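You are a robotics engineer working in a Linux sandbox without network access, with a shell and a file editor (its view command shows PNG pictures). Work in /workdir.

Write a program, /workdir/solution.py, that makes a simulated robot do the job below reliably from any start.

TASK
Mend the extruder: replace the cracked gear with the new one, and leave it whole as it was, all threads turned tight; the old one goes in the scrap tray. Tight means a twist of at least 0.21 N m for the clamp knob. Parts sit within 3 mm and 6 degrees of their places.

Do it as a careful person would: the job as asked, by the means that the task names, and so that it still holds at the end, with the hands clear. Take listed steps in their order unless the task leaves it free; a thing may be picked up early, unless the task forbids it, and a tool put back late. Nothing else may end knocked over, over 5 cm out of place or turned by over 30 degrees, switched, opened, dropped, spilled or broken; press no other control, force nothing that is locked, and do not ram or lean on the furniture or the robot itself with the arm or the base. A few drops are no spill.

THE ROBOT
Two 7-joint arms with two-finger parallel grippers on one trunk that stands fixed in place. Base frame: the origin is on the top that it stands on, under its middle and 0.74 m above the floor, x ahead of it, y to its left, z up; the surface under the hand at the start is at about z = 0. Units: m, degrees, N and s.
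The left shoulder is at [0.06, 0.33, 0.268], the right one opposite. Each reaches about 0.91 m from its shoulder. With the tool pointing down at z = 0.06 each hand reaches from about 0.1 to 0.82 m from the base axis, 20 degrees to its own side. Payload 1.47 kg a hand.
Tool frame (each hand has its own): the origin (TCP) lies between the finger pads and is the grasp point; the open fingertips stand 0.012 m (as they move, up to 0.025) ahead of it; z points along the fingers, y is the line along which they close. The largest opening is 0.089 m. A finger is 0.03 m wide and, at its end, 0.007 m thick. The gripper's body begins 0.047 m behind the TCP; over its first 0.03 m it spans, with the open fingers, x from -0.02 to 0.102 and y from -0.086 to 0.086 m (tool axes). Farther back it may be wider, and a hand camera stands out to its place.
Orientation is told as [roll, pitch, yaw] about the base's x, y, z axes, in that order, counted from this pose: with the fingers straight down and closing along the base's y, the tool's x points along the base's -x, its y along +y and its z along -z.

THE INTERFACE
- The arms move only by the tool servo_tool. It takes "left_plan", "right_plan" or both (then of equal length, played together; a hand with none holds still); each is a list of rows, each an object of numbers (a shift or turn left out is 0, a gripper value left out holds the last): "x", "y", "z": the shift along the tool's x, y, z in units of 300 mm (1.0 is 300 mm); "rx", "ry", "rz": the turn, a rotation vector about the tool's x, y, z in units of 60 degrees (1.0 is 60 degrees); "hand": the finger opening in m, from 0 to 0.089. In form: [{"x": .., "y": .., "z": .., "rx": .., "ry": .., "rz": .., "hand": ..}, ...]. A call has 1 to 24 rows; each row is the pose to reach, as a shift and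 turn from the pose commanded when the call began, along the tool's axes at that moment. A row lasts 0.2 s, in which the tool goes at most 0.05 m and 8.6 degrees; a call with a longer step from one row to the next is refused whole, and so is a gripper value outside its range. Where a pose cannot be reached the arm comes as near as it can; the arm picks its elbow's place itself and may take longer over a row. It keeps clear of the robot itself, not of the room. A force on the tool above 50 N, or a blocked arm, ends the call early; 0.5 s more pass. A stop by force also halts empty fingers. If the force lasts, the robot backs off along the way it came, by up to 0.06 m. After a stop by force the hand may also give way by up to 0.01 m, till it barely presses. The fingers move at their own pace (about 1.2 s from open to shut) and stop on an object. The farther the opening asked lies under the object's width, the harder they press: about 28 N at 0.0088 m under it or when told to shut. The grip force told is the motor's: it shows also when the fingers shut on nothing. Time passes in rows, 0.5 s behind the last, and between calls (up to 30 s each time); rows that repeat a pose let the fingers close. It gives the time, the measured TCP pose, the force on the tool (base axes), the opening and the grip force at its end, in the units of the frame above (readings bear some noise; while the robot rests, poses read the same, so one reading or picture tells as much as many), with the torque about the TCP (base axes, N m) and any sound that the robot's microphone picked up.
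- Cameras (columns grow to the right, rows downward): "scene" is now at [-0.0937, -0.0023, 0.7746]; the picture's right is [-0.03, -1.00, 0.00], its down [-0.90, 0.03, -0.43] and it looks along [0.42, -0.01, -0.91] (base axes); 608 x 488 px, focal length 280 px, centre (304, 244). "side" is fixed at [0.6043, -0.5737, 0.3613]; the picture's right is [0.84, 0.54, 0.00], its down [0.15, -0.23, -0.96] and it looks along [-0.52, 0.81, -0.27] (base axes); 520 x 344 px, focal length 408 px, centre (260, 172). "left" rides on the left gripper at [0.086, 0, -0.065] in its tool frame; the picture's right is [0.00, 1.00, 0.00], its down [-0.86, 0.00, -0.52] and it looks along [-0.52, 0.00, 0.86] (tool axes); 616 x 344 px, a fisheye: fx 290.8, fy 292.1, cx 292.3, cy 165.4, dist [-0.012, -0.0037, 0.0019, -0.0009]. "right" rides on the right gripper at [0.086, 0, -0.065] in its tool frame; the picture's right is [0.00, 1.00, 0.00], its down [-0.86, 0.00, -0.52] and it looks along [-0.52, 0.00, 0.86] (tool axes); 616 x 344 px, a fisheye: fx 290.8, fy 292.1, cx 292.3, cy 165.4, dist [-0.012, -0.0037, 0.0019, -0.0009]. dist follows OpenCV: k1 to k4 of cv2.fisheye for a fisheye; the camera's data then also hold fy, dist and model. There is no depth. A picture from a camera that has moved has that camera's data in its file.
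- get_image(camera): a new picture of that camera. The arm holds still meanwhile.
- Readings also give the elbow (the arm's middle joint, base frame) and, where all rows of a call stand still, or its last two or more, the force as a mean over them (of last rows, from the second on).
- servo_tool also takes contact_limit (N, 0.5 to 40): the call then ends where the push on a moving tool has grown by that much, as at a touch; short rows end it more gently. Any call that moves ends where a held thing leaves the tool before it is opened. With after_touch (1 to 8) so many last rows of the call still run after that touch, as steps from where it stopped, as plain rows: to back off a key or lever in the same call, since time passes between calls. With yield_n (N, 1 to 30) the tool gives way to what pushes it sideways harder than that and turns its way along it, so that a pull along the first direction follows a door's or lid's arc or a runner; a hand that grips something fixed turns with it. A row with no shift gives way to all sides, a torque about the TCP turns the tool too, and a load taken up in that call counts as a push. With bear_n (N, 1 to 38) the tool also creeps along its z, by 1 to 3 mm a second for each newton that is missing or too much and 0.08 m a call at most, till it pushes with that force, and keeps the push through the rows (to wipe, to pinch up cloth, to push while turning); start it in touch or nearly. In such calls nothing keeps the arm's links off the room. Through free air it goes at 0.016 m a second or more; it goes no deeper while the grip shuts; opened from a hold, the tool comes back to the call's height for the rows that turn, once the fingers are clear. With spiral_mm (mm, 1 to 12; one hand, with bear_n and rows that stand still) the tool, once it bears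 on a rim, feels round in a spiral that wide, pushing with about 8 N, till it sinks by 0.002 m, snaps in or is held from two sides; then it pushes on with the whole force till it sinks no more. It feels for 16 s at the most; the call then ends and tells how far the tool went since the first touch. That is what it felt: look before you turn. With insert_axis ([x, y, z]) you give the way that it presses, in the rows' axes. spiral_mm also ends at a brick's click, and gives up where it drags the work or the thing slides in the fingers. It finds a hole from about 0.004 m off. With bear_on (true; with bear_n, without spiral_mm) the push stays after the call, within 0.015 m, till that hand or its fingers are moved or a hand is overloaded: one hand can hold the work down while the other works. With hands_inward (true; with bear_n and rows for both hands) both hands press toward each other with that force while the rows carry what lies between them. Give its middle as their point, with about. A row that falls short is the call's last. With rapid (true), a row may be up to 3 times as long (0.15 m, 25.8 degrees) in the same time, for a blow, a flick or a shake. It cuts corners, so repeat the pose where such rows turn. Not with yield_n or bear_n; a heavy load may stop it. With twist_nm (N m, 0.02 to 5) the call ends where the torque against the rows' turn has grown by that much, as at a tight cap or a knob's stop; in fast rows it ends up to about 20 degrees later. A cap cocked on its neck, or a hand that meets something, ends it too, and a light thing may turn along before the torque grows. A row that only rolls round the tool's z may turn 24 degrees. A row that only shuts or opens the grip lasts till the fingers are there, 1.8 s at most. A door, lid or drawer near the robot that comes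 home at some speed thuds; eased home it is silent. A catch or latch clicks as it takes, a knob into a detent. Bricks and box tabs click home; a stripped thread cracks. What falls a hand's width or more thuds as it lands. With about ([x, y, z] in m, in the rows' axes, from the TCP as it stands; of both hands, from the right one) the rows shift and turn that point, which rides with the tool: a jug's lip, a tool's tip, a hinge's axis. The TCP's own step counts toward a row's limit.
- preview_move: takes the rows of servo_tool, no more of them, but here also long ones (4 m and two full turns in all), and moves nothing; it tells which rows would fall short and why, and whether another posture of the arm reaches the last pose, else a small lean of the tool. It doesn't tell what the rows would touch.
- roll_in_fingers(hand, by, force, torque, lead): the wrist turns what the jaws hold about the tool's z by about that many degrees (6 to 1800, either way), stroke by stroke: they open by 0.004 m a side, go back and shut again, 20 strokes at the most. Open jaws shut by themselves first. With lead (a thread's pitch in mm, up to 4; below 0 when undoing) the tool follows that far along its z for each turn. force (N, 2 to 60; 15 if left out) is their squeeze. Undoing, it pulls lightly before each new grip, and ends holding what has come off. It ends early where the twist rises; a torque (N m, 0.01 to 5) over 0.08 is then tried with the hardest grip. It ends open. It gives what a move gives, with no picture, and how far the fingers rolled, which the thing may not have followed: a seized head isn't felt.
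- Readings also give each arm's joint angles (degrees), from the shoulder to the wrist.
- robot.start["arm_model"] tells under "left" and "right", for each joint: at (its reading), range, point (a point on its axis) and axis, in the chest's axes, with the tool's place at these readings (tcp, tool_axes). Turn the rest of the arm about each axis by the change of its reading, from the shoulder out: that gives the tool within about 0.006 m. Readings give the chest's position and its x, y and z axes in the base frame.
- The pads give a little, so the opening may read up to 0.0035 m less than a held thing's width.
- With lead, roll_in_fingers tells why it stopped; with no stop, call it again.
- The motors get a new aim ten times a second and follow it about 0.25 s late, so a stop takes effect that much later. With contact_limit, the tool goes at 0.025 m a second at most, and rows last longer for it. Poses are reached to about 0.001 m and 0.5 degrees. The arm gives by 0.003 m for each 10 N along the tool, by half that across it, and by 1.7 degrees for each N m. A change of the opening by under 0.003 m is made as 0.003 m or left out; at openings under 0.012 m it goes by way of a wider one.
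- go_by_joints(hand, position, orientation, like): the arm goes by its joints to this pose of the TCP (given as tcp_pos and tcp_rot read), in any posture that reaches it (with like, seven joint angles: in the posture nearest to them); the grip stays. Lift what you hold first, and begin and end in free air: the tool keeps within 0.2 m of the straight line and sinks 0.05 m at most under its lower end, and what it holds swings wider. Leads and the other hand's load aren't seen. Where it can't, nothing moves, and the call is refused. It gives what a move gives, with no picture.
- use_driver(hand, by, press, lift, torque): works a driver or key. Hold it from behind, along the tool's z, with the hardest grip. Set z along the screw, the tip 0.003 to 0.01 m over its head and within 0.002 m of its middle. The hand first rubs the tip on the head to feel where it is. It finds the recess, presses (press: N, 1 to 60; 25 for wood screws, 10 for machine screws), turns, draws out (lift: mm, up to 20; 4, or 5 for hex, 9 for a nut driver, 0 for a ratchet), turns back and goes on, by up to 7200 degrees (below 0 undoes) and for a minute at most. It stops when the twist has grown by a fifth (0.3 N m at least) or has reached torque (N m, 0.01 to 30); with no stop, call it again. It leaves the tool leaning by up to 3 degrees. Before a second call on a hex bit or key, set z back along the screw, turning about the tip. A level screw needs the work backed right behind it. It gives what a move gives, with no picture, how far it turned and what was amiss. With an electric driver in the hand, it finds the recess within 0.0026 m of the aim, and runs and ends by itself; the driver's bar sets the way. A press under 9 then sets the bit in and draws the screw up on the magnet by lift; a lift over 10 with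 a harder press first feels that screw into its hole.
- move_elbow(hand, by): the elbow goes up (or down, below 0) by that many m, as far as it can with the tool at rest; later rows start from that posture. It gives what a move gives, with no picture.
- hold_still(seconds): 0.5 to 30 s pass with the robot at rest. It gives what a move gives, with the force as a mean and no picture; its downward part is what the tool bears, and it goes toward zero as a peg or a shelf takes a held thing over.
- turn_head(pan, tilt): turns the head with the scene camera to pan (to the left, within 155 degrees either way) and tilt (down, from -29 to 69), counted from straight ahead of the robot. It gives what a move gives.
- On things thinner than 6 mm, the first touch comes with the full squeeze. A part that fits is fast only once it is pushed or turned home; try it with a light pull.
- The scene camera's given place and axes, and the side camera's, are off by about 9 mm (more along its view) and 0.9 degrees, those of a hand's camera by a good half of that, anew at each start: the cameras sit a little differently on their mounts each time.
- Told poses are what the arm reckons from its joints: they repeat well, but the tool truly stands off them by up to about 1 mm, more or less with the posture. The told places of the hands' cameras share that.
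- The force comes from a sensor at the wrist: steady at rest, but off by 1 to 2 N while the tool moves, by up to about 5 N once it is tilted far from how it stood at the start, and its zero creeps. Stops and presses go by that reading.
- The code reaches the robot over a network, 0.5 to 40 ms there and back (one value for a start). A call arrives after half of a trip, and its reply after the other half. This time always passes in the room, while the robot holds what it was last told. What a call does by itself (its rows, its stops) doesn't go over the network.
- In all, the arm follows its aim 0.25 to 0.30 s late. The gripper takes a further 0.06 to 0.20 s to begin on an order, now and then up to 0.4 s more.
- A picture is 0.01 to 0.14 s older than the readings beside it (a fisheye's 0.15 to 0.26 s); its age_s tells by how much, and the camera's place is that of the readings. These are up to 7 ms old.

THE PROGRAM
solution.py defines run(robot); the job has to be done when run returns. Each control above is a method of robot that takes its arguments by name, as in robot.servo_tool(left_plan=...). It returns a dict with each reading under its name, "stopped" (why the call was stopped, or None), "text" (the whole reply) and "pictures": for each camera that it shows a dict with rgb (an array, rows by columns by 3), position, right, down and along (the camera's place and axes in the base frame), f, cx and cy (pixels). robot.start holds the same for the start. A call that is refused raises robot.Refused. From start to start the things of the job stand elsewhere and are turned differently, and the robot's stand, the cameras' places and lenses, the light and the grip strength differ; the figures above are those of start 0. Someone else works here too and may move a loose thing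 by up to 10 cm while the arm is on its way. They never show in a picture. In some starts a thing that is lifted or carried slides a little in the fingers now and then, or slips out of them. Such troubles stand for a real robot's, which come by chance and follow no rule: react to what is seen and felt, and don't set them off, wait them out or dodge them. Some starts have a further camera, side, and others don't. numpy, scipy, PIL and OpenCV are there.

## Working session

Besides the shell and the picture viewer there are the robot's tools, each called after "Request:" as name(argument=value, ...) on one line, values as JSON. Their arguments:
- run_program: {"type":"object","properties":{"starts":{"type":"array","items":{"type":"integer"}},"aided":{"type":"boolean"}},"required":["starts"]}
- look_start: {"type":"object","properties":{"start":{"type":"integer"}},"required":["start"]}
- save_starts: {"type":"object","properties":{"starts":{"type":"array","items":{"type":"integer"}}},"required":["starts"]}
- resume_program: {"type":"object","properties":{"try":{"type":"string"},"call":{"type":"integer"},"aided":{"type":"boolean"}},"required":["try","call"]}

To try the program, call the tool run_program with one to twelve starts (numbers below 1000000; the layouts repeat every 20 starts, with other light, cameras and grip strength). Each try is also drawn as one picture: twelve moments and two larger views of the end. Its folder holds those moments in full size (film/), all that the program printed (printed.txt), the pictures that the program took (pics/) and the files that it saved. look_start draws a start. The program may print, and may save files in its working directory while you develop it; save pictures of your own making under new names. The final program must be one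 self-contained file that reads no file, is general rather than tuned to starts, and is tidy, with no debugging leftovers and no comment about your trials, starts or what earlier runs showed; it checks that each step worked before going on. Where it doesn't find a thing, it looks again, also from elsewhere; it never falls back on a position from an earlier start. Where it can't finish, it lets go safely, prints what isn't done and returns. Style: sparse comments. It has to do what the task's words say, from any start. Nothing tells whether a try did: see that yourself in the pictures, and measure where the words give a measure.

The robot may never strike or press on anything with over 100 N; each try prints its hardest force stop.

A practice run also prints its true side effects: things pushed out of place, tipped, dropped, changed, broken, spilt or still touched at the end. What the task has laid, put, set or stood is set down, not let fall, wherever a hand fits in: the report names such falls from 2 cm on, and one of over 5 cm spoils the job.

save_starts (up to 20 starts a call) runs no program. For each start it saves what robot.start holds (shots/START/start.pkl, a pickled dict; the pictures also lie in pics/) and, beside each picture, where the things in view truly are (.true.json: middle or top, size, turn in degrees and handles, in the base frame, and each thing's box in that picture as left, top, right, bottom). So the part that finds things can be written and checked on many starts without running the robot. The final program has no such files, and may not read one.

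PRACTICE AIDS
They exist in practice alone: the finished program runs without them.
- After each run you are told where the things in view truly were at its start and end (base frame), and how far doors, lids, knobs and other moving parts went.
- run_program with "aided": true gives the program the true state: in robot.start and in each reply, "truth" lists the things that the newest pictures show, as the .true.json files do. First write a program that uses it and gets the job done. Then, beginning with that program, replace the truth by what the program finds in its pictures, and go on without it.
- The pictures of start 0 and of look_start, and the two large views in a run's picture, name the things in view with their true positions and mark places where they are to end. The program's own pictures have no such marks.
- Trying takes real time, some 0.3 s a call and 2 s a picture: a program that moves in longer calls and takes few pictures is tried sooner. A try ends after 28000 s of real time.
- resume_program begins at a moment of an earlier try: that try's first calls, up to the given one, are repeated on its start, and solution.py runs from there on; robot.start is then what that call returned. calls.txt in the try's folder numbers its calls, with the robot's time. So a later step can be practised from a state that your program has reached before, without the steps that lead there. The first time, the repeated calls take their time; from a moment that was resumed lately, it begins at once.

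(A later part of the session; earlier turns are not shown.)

```bash
cd /workdir && ls && cut -c1-210 runs/020_start0/trace.txt
```

```text
cal.py
col.py
dbg.py
dev.py
gfit.py
lib.py
logs.py
mont.py
p1.py
p2.py
pics
runs
shots
solution.py
start0
t.py
tv.py
v
vis.py
 17  23.4 calib left [ 0.09  0.26 -7.56  0.18 -0.48 -0.66] [1.22 1.01] knob at [270.   18.8  92. ] yaw 89.8 lean 0.0 | err [-0.   0.8  0. ] yaw -0.2 tilt 0 guard at [270.   40.1  84. ] yaw 89.9 lean 0.0 | err [
 25  30.4 inspect left 1.23 knob at [269.5  18.7  91.8] yaw -0.0 lean 2.4 | err [-0.3  0.9 -0.2] yaw -0.0 tilt 0
 31  37.6    knob z 91.6 1.24 [0.092, 0.106]
 38  48.9    knob z 92.6 1.21 [0.093, 0.107]
 45  59.7    knob z 93.5 1.21 [0.094, 0.108]
 52  70.1    knob z 94.6 1.2 [0.095, 0.109]
 59  80.5    knob z 95.3 1.21 [0.096, 0.11]
 66  90.8    knob z 96.3 1.21 [0.096, 0.11]
 74 102.2    knob z 96.9 1.21 [0.097, 0.111]
 82 113.1    knob z 98.1 1.23 [0.098, 0.112]
 90 124.5    knob z 98.8 1.21 [0.099, 0.113]
 99 139.2 let go at [429.9  39.   27. ]
108 147.8 inspect left 1.24 knob at [430.7  40.5  -0.5] yaw 0.1 lean 6.9 | err [-0.1  0.7 -0.5] yaw -1.9 tilt 0
116 154.7 inspect left 1.3 guard at [270.2  39.9  84.1] yaw 90.0 lean 0.4 | err [0.3 0.8 0.1] yaw -180.0 tilt 0
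126 165.8 grip 0.0519 27.9 [ 0.2 -0.1 23.8] yaw 90 [0.87] guard at [269.7  39.9  83.9] yaw 90.0 lean 0.4 | err [-0.3  0.9 -0.1] yaw 180.0 tilt 0
132 175.1 let go at [270.  -90.4  30.6]
141 183.6 inspect left 1.41 guard at [270.4 -90.    3.8] yaw 89.8 lean 7.4 | err [ 0.8  0.7 -0.2] yaw 179.8 tilt 4
149 190.2 inspect left 0.65 cracked gear at [269.7  19.1  61. ] yaw 6.6 lean 0.4 | err [-0.3  1.2  0.4] yaw -1.4 tilt 0
159 201.6 grip 0.0226 27.2 [ 0.1 -0.1 36. ] yaw 94 [0.77] cracked gear at [270.1  19.2  61. ] yaw 7.3 lean 0.4 | err [0.1 1.2 0.4] yaw -0.7 tilt 0
169 214.4 let go at [280.6 229.9  40.7]
178 223.2 inspect left 0.58 cracked gear at [280.7 229.5   4.9] yaw 5.9 lean 1.3 | err [-0.5  0.3  0.3] yaw -0.1 tilt 0
186 232.8 inspect left 0.91 new gear at [ 209.3 -184.4   -0. ] yaw -8.2 lean 1.4 | err [-0.5  0.7 -0.6] yaw 0.8 tilt 0
193 240.2 HITCH the new gear is no longer where it was ['run', 'persist', '<lambda>', 'put_on', 'pick']
204 251.7 inspect left [0.] ('MISS', 'new gear', array([ 0.209, -0.184, -0.   ]), array([ 0.29323539, -0.22485183,  0.00946367]), {'name': 'new gear', 'centre': [0.299, -0.227, 0.012], 'size': [0.051, 0.051, 0.
212 258.5 inspect left 0.88 new gear at [ 298.9 -226.6    1.5] yaw 3.4 lean 0.6 | err [-0.   0.3  0.9] yaw -0.6 tilt 0
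222 269.5 grip 0.0226 27.7 [-0.6 -0.2 36.3] yaw 113 [0.83] new gear at [ 298.8 -226.6    1.3] yaw 3.5 lean 0.6 | err [-0.2  0.3  0.7] yaw -0.5 tilt 0
226 273.5 hold [-1.  -0.2 38.2] 0.7 new gear at [270.4  18.9 115.6] yaw 5.5 lean 0.5 | err [-0.5  0.9 -1. ] yaw -0.5 tilt 0
229 278.4    bear -> [270.4  17.5 111.6] [-1.5, 3.3, 6.6]
230 282.4    bear -> [270.2  18.  104.9] [-0.2, 3.5, 2.2]
231 285.0 STOP servo_tool stopped in row 6 (left hand): it sank and bears again, or is held from two sides; the commanded pose is now the measured one
231 285.0    bear -> [270.2  18.8  96.9] [0.0, -0.3, 1.1]
232 286.2 let go at [270.2  18.8  96.9]
241 294.8 inspect left 0.89 new gear at [270.1  19.1  60.8] yaw 6.7 lean 1.4 | err [0.4 1.1 0.2] yaw -0.3 tilt 0
249 303.3 inspect left 1.56 guard at [270.3 -90.2   4. ] yaw 89.8 lean 7.1 | err [ 0.7  0.5 -0. ] yaw 179.8 tilt 4
259 314.3 grip 0.0519 26.9 [ 0.1 -0.2 24.2] yaw 90 [1.03] guard at [269.3 -88.5   4.2] yaw 89.8 lean 7.1 | err [-0.3  2.2  0.2] yaw 179.8 tilt 4
263 317.8 hold [ 2.2  0.7 24.7] 0.77 guard at [269.1  38.  117.8] yaw 90.3 lean 6.0 | err [-0.5  0.8 -0.2] yaw -179.7 tilt 4
266 322.0    bear -> [270.3  41.6 110. ] [-3.5, 2.2, 8.1]
267 323.6 let go at [270.3  41.6 110. ]
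276 331.7 inspect left 1.37 guard at [269.9  40.2  84. ] yaw 89.9 lean 0.5 | err [-0.1  1.2 -0. ] yaw 179.9 tilt 0
284 338.5 inspect left 1.25 knob at [429.5  40.2  -0.6] yaw -0.0 lean 3.3 | err [-0.2  0.5 -0.6] yaw -2.0 tilt 0
294 348.8 grip 0.03 27.4 [ 0.  -0.7 27.5] yaw 122 [1.16] knob at [428.9  40.   -0.6] yaw -0.0 lean 3.3 | err [-0.8  0.3 -0.6] yaw -2.0 tilt 0
298 352.5 hold [ 0.   0.2 27.3] 1.16 knob at [269.3  18.2 118.3] yaw -0.3 lean 2.1 | err [-0.5  1.3 -0.7] yaw -1.3 tilt 0
300 355.2 STOP servo_tool stopped in row 2 (left hand): the force on the tool passed its limit at 50 N (the readings are from after the stop); the commanded pose is now the mea
303 364.2 let go at [269.1  18.  124.1]
312 372.9 inspect left 1.25 knob at [269.6  18.8  98.5] yaw -0.0 lean 2.4 | err [-0.2  1.  -0.5] yaw 1.0 tilt 0
318 381.1    knob z 98.3 1.22 [0.099, 0.113]
326 397.6    knob z 97.7 1.2 [0.098, 0.112]
333 411.4    knob z 96.6 1.2 [0.097, 0.111]
340 423.6    knob z 96.1 1.17 [0.096, 0.11]
347 436.4    knob z 95.3 1.2 [0.095, 0.109]
354 451.0    knob z 94.2 1.19 [0.094, 0.108]
361 463.4    knob z 93.5 1.16 [0.093, 0.107]
368 475.7    knob z 92.3 1.15 [0.093, 0.107]
375 485.7    knob z 91.8 1.19 [0.092, 0.106]
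378 501.6 STOP roll_in_fingers the twist at the wrist rose to the torque asked for
378 501.6    rolled 12.0
387 510.1 inspect left 1.24 knob at [270.1  18.7  91.4] yaw 0.0 lean 1.8 | err [-0.1  0.8 -0.6] yaw 0.0 tilt 0
```

```bash
cd /workdir && grep -v 'knob z' runs/020_start7/trace.txt | cut -c1-190 | sed -n '1,200p' | awk 'NR<=1 || /guard/' | head -16; echo; grep guard runs/020_start12/trace.txt | cut -c1-190 | head -10
```

```text
 17  23.7 calib left [-2.34 -0.5   6.36  0.38 -0.04  0.2 ] [1.23 1.04] knob at [ 319.7 -132.    92. ] yaw 90.1 lean 0.0 | err [-0.3  0.   0. ] yaw 0.1 tilt 0 guard at [ 319.8 -110.7   84. ] 
116 155.2 inspect left 0.79 guard at [ 319.8 -117.    84.1] yaw -90.2 lean 1.8 | err [-0.  -6.   0.1] yaw -0.2 tilt 0
126 166.4 grip 0.0521 27.5 [ 0.   0.5 23.6] yaw 90 [0.67] guard at [ 319.5 -114.9   83.9] yaw -90.2 lean 1.8 | err [-0.3 -3.9 -0.1] yaw -0.2 tilt 0
140 183.0 inspect left 1.5 guard at [ 318.6 -237.9    3.7] yaw 89.7 lean 7.1 | err [-0.7 -0.2 -0.3] yaw 179.7 tilt 5
221 272.0 inspect left 1.42 guard at [ 318.4 -238.     4. ] yaw 89.7 lean 6.9 | err [-1.  -0.3 -0. ] yaw 179.7 tilt 5
231 282.8 grip 0.0521 27.2 [ 0.2 -0.3 23.9] yaw 90 [1.02] guard at [ 319.  -236.3    4.4] yaw 89.6 lean 6.9 | err [-0.4  1.4  0.4] yaw 179.6 tilt 5
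235 287.1 hold [-0.3  0.7 22.9] 0.85 guard at [ 319.6 -111.3  118.6] yaw 89.5 lean 6.6 | err [-0.8  2.4  1.5] yaw 179.5 tilt 4
251 314.0 inspect left 0.71 guard at [ 319.4 -115.8   84. ] yaw 89.8 lean 0.6 | err [-0.5 -4.8  0. ] yaw 179.8 tilt 0
261 325.2 grip 0.0521 27.3 [-0.5  0.2 23.5] yaw 90 [0.67] guard at [ 319.5 -114.2   84. ] yaw 89.8 lean 0.6 | err [-0.5 -3.2  0. ] yaw 179.8 tilt 0
266 329.2 hold [ 3.5  0.7 24.5] 0.55 guard at [ 319.6 -114.9  117.2] yaw 90.1 lean 2.3 | err [-0.4 -6.8 -0.8] yaw -179.9 tilt 0
284 373.2 inspect left 0.65 guard at [ 319.9 -116.3   84.2] yaw 89.5 lean 0.7 | err [-0.1 -5.3  0.2] yaw 179.5 tilt 0
294 384.5 grip 0.0521 27.0 [-0.1  0.  23.9] yaw 90 [0.67] guard at [ 319.7 -113.9   83.9] yaw 89.5 lean 0.7 | err [-0.3 -2.9 -0.1] yaw 179.5 tilt 0
299 388.3 hold [-3.5  0.5 23.3] 0.86 guard at [ 319.6 -107.2  118.7] yaw 89.6 lean 0.4 | err [-0.4  0.8  0.7] yaw 179.6 tilt 0
311 401.9 inspect left 0.71 guard at [ 319.6 -116.9   84.1] yaw 89.7 lean 0.7 | err [-0.3 -5.9  0.1] yaw 179.7 tilt 0
321 413.3 grip 0.0521 27.1 [-0.2  0.3 24.3] yaw 90 [0.68] guard at [ 319.4 -114.4   84.1] yaw 89.8 lean 0.7 | err [-0.6 -3.4  0.1] yaw 179.8 tilt 0
326 417.2 hold [-3.1  0.6 23.8] 0.83 guard at [ 319.6 -107.2  118.7] yaw 89.8 lean 0.7 | err [-0.4  0.8  0.7] yaw 179.8 tilt 0

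 17  23.8 calib left [ 3.01 -4.3  -0.16 -0.19  0.51 -0.66] [1.23 1.06] knob at [230.3  81.6  92. ] yaw -90.0 lean 0.0 | err [ 0.3 -0.4  0. ] yaw 0.0 tilt 0 guard at [230.3  60.6  84. ] yaw -
116 156.0 inspect left 0.78 guard at [231.   54.6  84.3] yaw -90.0 lean 1.8 | err [ 1.1 -6.4  0.3] yaw 180.0 tilt 0
126 167.3 grip 0.0518 27.4 [ 0.1  0.2 23.8] yaw 91 [1.13] guard at [230.4  60.6  84.1] yaw -89.5 lean 1.8 | err [ 0.5 -0.4  0.1] yaw -179.5 tilt 0
141 185.9 inspect left 1.46 guard at [424.6 114.5  -0.2] yaw -59.5 lean 3.4 | err [ 0.3 -0.6 -0.2] yaw -179.5 tilt 0
238 291.0 inspect left 1.16 guard at [424.9 114.7   1.6] yaw -59.1 lean 6.1 | err [ 0.5 -0.5  1.6] yaw -179.1 tilt 0
248 301.8 grip 0.0518 26.9 [ 0.  -0.  23.8] yaw 121 [0.89] guard at [424.9 114.2   1.2] yaw -59.4 lean 6.1 | err [ 0.5 -1.   1.2] yaw -179.4 tilt 0
252 305.7 hold [-0.4 -0.2 25. ] 0.64 guard at [230.3  61.5 116.9] yaw -89.5 lean 5.7 | err [-0.  -0.5 -0.1] yaw -179.5 tilt 0
264 317.9 inspect left 0.79 guard at [230.9  55.6  84.2] yaw -89.4 lean 0.3 | err [ 0.9 -5.4  0.2] yaw -179.4 tilt 0
274 329.5 grip 0.0518 27.6 [-0.2 -0.6 23.7] yaw 91 [1.14] guard at [230.7  60.7  84. ] yaw -89.3 lean 0.3 | err [ 0.7 -0.3  0. ] yaw -179.3 tilt 0
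279 333.5 hold [ 0.3 -0.3 23.4] 0.9 guard at [230.7  60.5 118.7] yaw -89.8 lean 0.3 | err [ 0.7 -0.5  0.7] yaw -179.8 tilt 0
```

```bash
cd /workdir && wc -l p1.py p2.py dbg.py && cat p1.py
```

```text
  392 p1.py
  642 p2.py
   54 dbg.py
 1088 total
"""Replaces the extruder's cracked gear.

Knob, guard and old gear come off; the new gear, the guard and the knob go back on.
Parts are found by colour and measured by fitting their outlines to the hand camera's pictures.
Lengths are in metres and angles in degrees.
"""
from collections import namedtuple
from itertools import product

import cv2
import numpy as np
from scipy.optimize import least_squares
from scipy.spatial.transform import Rotation

MM = 0.001
UP = np.array([0.0, 0.0, 1.0])

DECK, STUD_TOP = 0.060, 0.100
GUARD_SEAT, KNOB_SEAT, KNOB_LOOSE = 0.084, 0.092, 0.099
GUARD_OFFSET = 0.021  # from the stud's hole to the guard's middle
TRAY_FLOOR, TRAY_RIM = 0.004, 0.028
PITCH = 0.00125
TOOTH = 15.0
TORQUE = 0.35

CARRY = 0.118  # height of a carried part's underside
HOVER, TRAVEL = 0.16, 0.19
WIDE_OPEN = 0.089
WRIST_SWING = 130.0
REACH = (0.215, 0.70)
TRIES = 6


class Hitch(Exception):
    """Something went wrong that another attempt may get past."""


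class GiveUp(Exception):
    """The job can't be finished."""


# ---------------------------------------------------------------- geometry

def wrap(angle, period=360.0):
    return (angle + period / 2) % period - period / 2


def apart(a, b):
    return float(np.linalg.norm(a[:2] - b[:2]))


def level(point, z):
    return np.array([point[0], point[1], z])


def bearing(vector):
    return float(np.degrees(np.arctan2(vector[1], vector[0])))


def turned(yaw, pitch=0.0, roll=0.0):
    return Rotation.from_euler("xyz", [roll, pitch, yaw], degrees=True).as_matrix()


def tool_axes(yaw, pitch=0.0, roll=0.0):
    return turned(yaw, pitch, roll) @ np.diag([-1.0, 1.0, -1.0])


class Pose(namedtuple("Pose", "at axes")):
    """The middle of a part's underside, and its axes."""

    @property
    def yaw(self):
        return bearing(self.axes[:, 0])

    @property
    def lean(self):
        return float(np.degrees(np.arccos(np.clip(self.axes[2, 2], -1, 1))))

    def point(self, local):
        return self.at + np.asarray(local) @ self.axes.T

    def moved(self, step):
        turn = Rotation.from_rotvec(step[3:], degrees=True).as_matrix()
        return Pose(self.point(step[:3]), self.axes @ turn)

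    def carrying(self, other):
        return Pose(self.point(other.at), self.axes @ other.axes)

    def inverse(self):
        return Pose(-self.at @ self.axes, self.axes.T)


def spread(x=0.0, y=0.0, z=0.0, roll=0.0, pitch=0.0, yaw=0.0):
    """How far a pose may be off, given in mm and degrees."""
    return np.array([x * MM, y * MM, z * MM, roll, pitch, yaw])


def block(x, y, z):
    """Points that fill the box with these ranges."""
    lines = [np.linspace(a, b, 2 + int((b - a) / 0.012)) for a, b in (x, y, z)]
    return np.stack(np.meshgrid(*lines), -1).reshape(-1, 3)


# ---------------------------------------------------------------- parts

def disc(radius):
    return lambda q: np.hypot(q[..., 0], q[..., 1]) - radius


def rectangle(a, b):
    return lambda q: np.maximum(abs(q[..., 0]) - a, abs(q[..., 1]) - b)


def toothed(q, tip=0.0262, root=0.0221):
    r = np.hypot(q[..., 0], q[..., 1])
    across = r * abs(wrap(np.arctan2(q[..., 1], q[..., 0]), np.radians(TOOTH)))
    flank = 0.92 * (across - 0.0002 - 0.42 * (tip - r))
    return np.minimum(r - root, np.maximum(r - tip, flank))


class Part:
    """solids: (bottom, top, signed distance to the section); shade: RGB weights that set its edges off,
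    or None to go by its colour; width, grip: where the fingers hold it."""

    def __init__(self, name, colour, shade, solids, half, area, middle, width=0.0, grip=0.0):
        self.name, self.colour, self.shade, self.solids = name, colour, shade, solids
        self.half, self.area, self.middle, self.width, self.grip = half, area, middle, width, grip
        self.height = solids[-1][1]
        self.round = half[0] == half[1]
        self.radius = half[0] if self.round else float(np.hypot(*half))
        self.girth = 3.5 * np.sqrt(area)
        points = block((-half[0], half[0]), (-half[1], half[1]), (0, self.height))
        self.points = points[np.hypot(points[:, 0], points[:, 1]) < 1.1 * self.radius]


GEAR_SOLIDS = [(0.0, 0.009, toothed), (0.009, 0.0228, disc(0.0113))]
KNOB = Part("knob", "black", (-0.5, -0.5, 0), [(0.0, 0.006, disc(0.008)), (0.0058, 0.014, disc(0.0147))],
            (0.015, 0.015), 6.8e-4, 0.010, width=0.030, grip=0.0272)
GUARD = Part("guard", "amber", (1, 0, -1), [(0.0, 0.008, rectangle(0.049, 0.026))],
             (0.049, 0.026), 4.6e-3, 0.004, width=0.052, grip=0.0238)
OLD_GEAR = Part("cracked gear", "yellow", None, GEAR_SOLIDS, (0.026, 0.026), 1.9e-3, 0.005, width=0.0227, grip=0.0362)
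NEW_GEAR = Part("new gear", "green", None, GEAR_SOLIDS, (0.026, 0.026), 1.9e-3, 0.005, width=0.0227, grip=0.0362)
TRAY = Part("scrap tray", "red", None, [(0.0, TRAY_RIM, rectangle(0.055, 0.050))], (0.055, 0.050), 1.1e-2, 0.014)

# The bare extruder, from the stud's foot towards the guard's pin; the mast and the arms' feet.
EXTRUDER = np.vstack([block((-0.033, 0.067), (-0.028, 0.028), (0.012, DECK)),
                      block((-0.004, 0.004), (-0.004, 0.004), (DECK, STUD_TOP)),
                      block((0.055, 0.065), (-0.005, 0.005), (DECK, STUD_TOP))])
ROBOT = np.vstack([block((0.0, 0.095), (-0.03, 0.03), (0.0, 0.03)),
                   block((0.02, 0.03), (-0.03, 0.03), (0.03, 0.33))])


# ---------------------------------------------------------------- vision

Blob = namedtuple("Blob", "ray size fill outline")


class View:
    """A white-balanced picture and its camera, corrected for the way it sits on its mount."""

    def __init__(self, picture, mount=np.zeros(6)):
        rgb = cv2.GaussianBlur(np.float32(picture["rgb"]), (0, 0), 0.6)
        lit = rgb[rgb.min(2) >= np.median(rgb.min(2))] + 1
        self.rgb = rgb / np.median(lit / lit[:, 1:2], 0)
        self.told = Pose(np.array(picture["position"], float),
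                         np.column_stack([picture[key] for key in ("right", "down", "along")]))
        self.eye = self.told.moved(mount)
        self.focal = np.array([picture["f"], picture.get("fy", picture["f"])])
        self.centre = np.array([picture["cx"], picture["cy"]])
        self.fisheye = picture["dist"] if picture.get("model") == "fisheye" else None
        self.found = {}

    def bend(self, angle):
        return 1 + sum(k * angle ** (2 * i + 2) for i, k in enumerate(self.fisheye))

    def project(self, points):
        q = self.eye.inverse().point(points)
        r = np.linalg.norm(q[..., :2], axis=-1, keepdims=True) + 1e-12
        angle = np.arctan2(r, q[..., 2:])
        out = np.tan(np.minimum(angle, 1.5)) if self.fisheye is None else angle * self.bend(angle)
        return self.centre + self.focal * q[..., :2] * out / r

    def rays(self, pixels):
        m = (pixels - self.centre) / self.focal
        r = np.linalg.norm(m, axis=-1, keepdims=True) + 1e-12
        angle = np.arctan(r) if self.fisheye is None else r / self.bend(r / self.bend(r))
        return np.concatenate([m / r * np.sin(angle), np.cos(angle)], -1) @ self.eye.axes.T

    def hit(self, rays, z):
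        return self.eye.at + rays * (z - self.eye.at[2]) / np.minimum(rays[..., 2:], -0.05)

    def sample(self, points):
        """The logarithm of the colours seen at a grid of points."""
        return cv2.remap(np.log(self.rgb + 4), np.float32(self.project(points)), None, cv2.INTER_LINEAR)

    def tint(self, colour):
        """Above zero where the picture has this colour."""
        r, g, b = np.moveaxis(np.log(self.rgb + 4), -1, 0)
        if colour == "black":
            top = np.max([r, g, b], 0)
            window = np.ones((25, 25) if self.fisheye is None else (101, 101), np.uint8)
            around = cv2.morphologyEx(top, cv2.MORPH_CLOSE, window)
            return np.min([around - top - 0.75, 0.35 - (g - r), 0.8 - (r - g)], 0)
        return np.min({
            "green": [g - r - 0.42, g - b - 0.35],
            "red": [r - g - 0.85],
            "yellow": [g - b - 0.8, 0.5 - (r - g), r - g + 0.2],
            "amber": [r - g - 0.11, 0.7 - (r - g), g - b - 0.16, r - b - 0.38, 0.95 - (g - b)],
        }[colour], 0)

    def blobs(self, colour):
        mask = np.uint8(self.tint(colour) > 0)
        size = 3 if self.fisheye is None else 9
        solid = cv2.morphologyEx(mask, cv2.MORPH_OPEN, cv2.getStructuringElement(cv2.MORPH_ELLIPSE, (size, size)))
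        blobs = []
        for contour in cv2.findContours(solid, cv2.RETR_EXTERNAL, cv2.CHAIN_APPROX_NONE)[0]:
            hull = cv2.convexHull(contour)
            moments = cv2.moments(hull)
            if moments["m00"] < 30:
                continue
            inside = cv2.fillConvexPoly(np.zeros_like(mask), hull, 1) > 0
            outline = self.rays(np.float64(hull[:, 0]))
            ray = self.rays(np.array([moments["m10"], moments["m01"]]) / moments["m00"])
            solid_angle = np.linalg.norm(np.cross(outline, np.roll(outline, 1, 0)).sum(0)) / 2
            blobs.append(Blob(ray, solid_angle, mask[inside].mean(), outline))
        return blobs

    def misfit(self, blob, part, place):
        """How unlike the part a blob is if it lies at this place; good under about 0.6."""
        area = blob.size * np.sum((place - self.eye.at) ** 2)
        return abs(np.log(area / part.area)) + 2 * max(0.0, 0.85 - blob.fill)

    def sightings(self, part, z):
        """Places at height z where something looks like the part, the likeliest first."""
        seen = [(self.hit(blob.ray, z + part.middle), blob) for blob in self.blobs(part.colour)]
        seen = [(self.misfit(blob, part, place), place, blob) for place, blob in seen
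                if place[0] > 0.04 and np.hypot(*place[:2]) < 0.75]
        return [(level(place, z), blob) for misfit, place, blob in sorted(seen, key=lambda s: s[0]) if misfit < 0.8]

    def long_way(self, blob, z):
        """The yaw of a blob's longer side."""
        _, (a, b), angle = cv2.minAreaRect(np.float32(self.hit(blob.outline, z)[:, :2] / MM))
        return angle if a > b else angle + 90

    def edges(self, part):
        """Edge points to a fraction of a pixel, with normals that point into the part."""
        if part not in self.found:
            if part.shade is None:
                image = 200 * np.clip(self.tint(part.colour), -0.25, 0.25)
            else:
                image = self.rgb @ part.shade
            image = cv2.GaussianBlur(np.float32(image), (0, 0), 0.7)
            gx, gy = cv2.Sobel(image, cv2.CV_32F, 1, 0), cv2.Sobel(image, cv2.CV_32F, 0, 1)
            rows, columns = np.nonzero(cv2.Canny(np.int16(gx), np.int16(gy), 20, 36, L2gradient=True))
            steep = np.hypot(gx, gy)
            pixels = np.float32(np.column_stack([columns, rows]))
            normals = np.column_stack([gx[rows, columns], gy[rows, columns]]) / steep[rows, columns, None]
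            if len(pixels):
                a, b, c = (cv2.remap(steep, (pixels + k * normals)[None, :32000], None, cv2.INTER_CUBIC)[0]
                           for k in (-1, 0, 1))
                shift = np.clip(0.5 * (a - c) / np.minimum(a - 2 * b + c, -1e-3), -0.7, 0.7)
                pixels, normals = pixels[:32000] + normals[:32000] * shift[:, None], normals[:32000]
            self.found[part] = pixels, normals
        return self.found[part]

    def scale(self, pose):
        return self.focal[0] / np.linalg.norm(pose.at - self.eye.at)

    def outside(self, part, pose, pixels):
        """About how many pixels each point lies outside the part's outline."""
        eye, rays = pose.inverse().point(self.eye.at), self.rays(pixels) @ pose.axes
        gap = np.inf
        for bottom, top, section in part.solids:
            z = np.linspace(bottom, top, 12)[:, None, None]
            gap = np.minimum(gap, section(eye[:2] + rays[:, :2] * (z - eye[2]) / rays[:, 2:]).min(0))
        return gap * self.scale(pose)

    def match(self, part, pose, gate):
        """The edge points within so many pixels of the part's outline that run along it."""
        pixels, normals = self.edges(part)
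        limit = 1.4 * (part.radius + part.height / 2) * self.scale(pose) + gate
        near = np.linalg.norm(pixels - self.project(pose.point(UP * part.height / 2)), axis=1) < limit
        pixels, normals = pixels[near], normals[near]
        outer, inner = (self.outside(part, pose, pixels + k * normals) for k in (-1, 1))
        slope = (outer - inner) / 2
        good = (slope > 0.5) & (abs(outer + inner) / 2 < gate * slope)
        return pixels[good], slope[good]


MOUNT_SPREAD = spread(5, 5, 8, 0.5, 0.5, 0.5)


def fit(views, things, mount=None, gates=(6, 5, 4, 3, 2, 2, 1.5, 1.5)):
    """Moves things, each (part, pose, spread), till their outlines lie on the edges in the views.

    With a mount given, the camera's mount is fitted along with them.
    Returns the poses, the share of each outline that was found, and the mount.
    """
    spreads = np.concatenate([s for _, _, s in things] + [MOUNT_SPREAD * (mount is not None)])
    free = np.eye(len(spreads))[spreads > 0] * spreads
    x = np.zeros(len(free))

    def arrange(x):
        steps = (x @ free).reshape(-1, 6)
        if mount is not None:
            for view in views:
                view.eye = view.told.moved(mount + steps[-1])
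        return [(part, pose.moved(step)) for (part, pose, _), step in zip(things, steps)]

    def residuals(x, matches):
        pairs = product(arrange(x), views)
        return np.concatenate([view.outside(*thing, pixels) / slope
                               for (thing, view), (pixels, slope) in zip(pairs, matches)])

    for gate in gates:
        matches = [view.match(*thing, gate) for thing, view in product(arrange(x), views)]
        r = residuals(x, matches)
        jacobian = np.column_stack([(residuals(x + 0.02 * e, matches) - r) / 0.02 for e in np.eye(len(x))])
        weighted = jacobian.T * 0.15 / (1 + (2 * r / gate) ** 2)
        x = x - np.linalg.solve(weighted @ jacobian + np.eye(len(x)), weighted @ r + x)

    placed = arrange(x)
    shares = [np.mean([len(view.match(part, pose, 1.2)[0]) / (part.girth * view.scale(pose)) for view in views])
              for part, pose in placed]
    return [pose for _, pose in placed], shares, None if mount is None else mount + (x @ free)[-6:]


def best_fit(views, part, starts, leeway):
    """The best fit of one part from several starting poses, and the share of its outline found."""
    if part.solids is GEAR_SOLIDS:
        starts = [pose.moved(spread(yaw=k * TOOTH / 3)) for pose in starts for k in (0, 1, -1)]
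    fits = [fit(views, [(part, pose, leeway)]) for pose in starts]
    poses, shares, _ = max(fits, key=lambda result: result[1][0])
    return poses[0], shares[0]


def crossing(views, rays):
    """The point nearest to a ray from each view, and how far they miss it."""
    across = [np.eye(3) - np.outer(ray, ray) for ray in rays]
    point = np.linalg.solve(sum(across) + 1e-9 * np.eye(3), sum(a @ v.eye.at for a, v in zip(across, views)))
    return point, max(np.linalg.norm(a @ (point - v.eye.at)) for a, v in zip(across, views))


def triangulate(views, part, miss_allowed=0.008):
    """Rough poses of whatever looks like the part in all the views, the likeliest first."""
    found = []
    for blobs in product(*(view.blobs(part.colour) for view in views)):
        point, miss = crossing(views, [blob.ray for blob in blobs])
        misfit = np.mean([view.misfit(blob, part, point) for view, blob in zip(views, blobs)])
        if miss < miss_allowed and misfit < 0.7 and -0.02 < point[2] < 0.14:
            yaw = 0.0 if part.round else views[0].long_way(blobs[0], point[2])
            found.append((misfit + 0.5 * miss / miss_allowed, Pose(point - UP * part.middle, turned(yaw))))
    return [pose for _, pose in sorted(found, key=lambda f: f[0])]


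def rough_mount(views, part, place):
    """The camera's mount and the part's place, from the middles of its blobs; its height is known."""
    rays = []
    for view in views:
        seen = [(apart(at, place), blob) for at, blob in view.sightings(part, place[2]) if apart(at, place) < 0.05]
        if not seen:
            raise Hitch(f"the {part.name} is not in every picture")
        rays.append(min(seen, key=lambda s: s[0])[1].ray @ view.eye.axes)

    def residuals(x):
        for view in views:
            view.eye = view.told.moved(x[2:] * MOUNT_SPREAD)
        hits = [view.hit(view.eye.axes @ ray, place[2] + part.middle) for view, ray in zip(views, rays)]
        return np.concatenate([*((hit - place)[:2] / MM - x[:2] for hit in hits), x[2:]])

    x = least_squares(residuals, np.zeros(8)).x
    return x[2:] * MOUNT_SPREAD, place + level(x * MM, 0)


def stud_hole_first(views, pose):
    """Turns the guard's pose so that its x runs from the stud's hole towards the pin's."""
    grid = np.stack(np.meshgrid(*[np.linspace(-0.003, 0.003, 7)] * 2, [0.007]), -1)[:, :, 0]

    def greyness(end):
        colours = np.mean([view.sample(pose.point(grid + [end * GUARD_OFFSET, 0, 0])) for view in views], (0, 1, 2))
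        return colours[2] - colours[0]

    return pose if greyness(-1) > greyness(1) else pose.moved(spread(yaw=180))


def clutter(view):
    """Points on the table where the head camera sees anything but bare top."""
    x, y = np.meshgrid(np.arange(0.05, 0.7, 0.003), np.arange(-0.6, 0.6, 0.003))
    grid = np.dstack([x, y, np.full_like(x, 0.01)])
    plan = cv2.GaussianBlur(view.sample(grid), (0, 0), 1.0)
    steep = cv2.morphologyEx(plan, cv2.MORPH_GRADIENT, np.ones((3, 3), np.uint8)).max(2) > 0.2
    return (grid + 0.015 * UP)[::4, ::4][cv2.dilate(np.uint8(steep), np.ones((3, 3), np.uint8))[::4, ::4] > 0]
```

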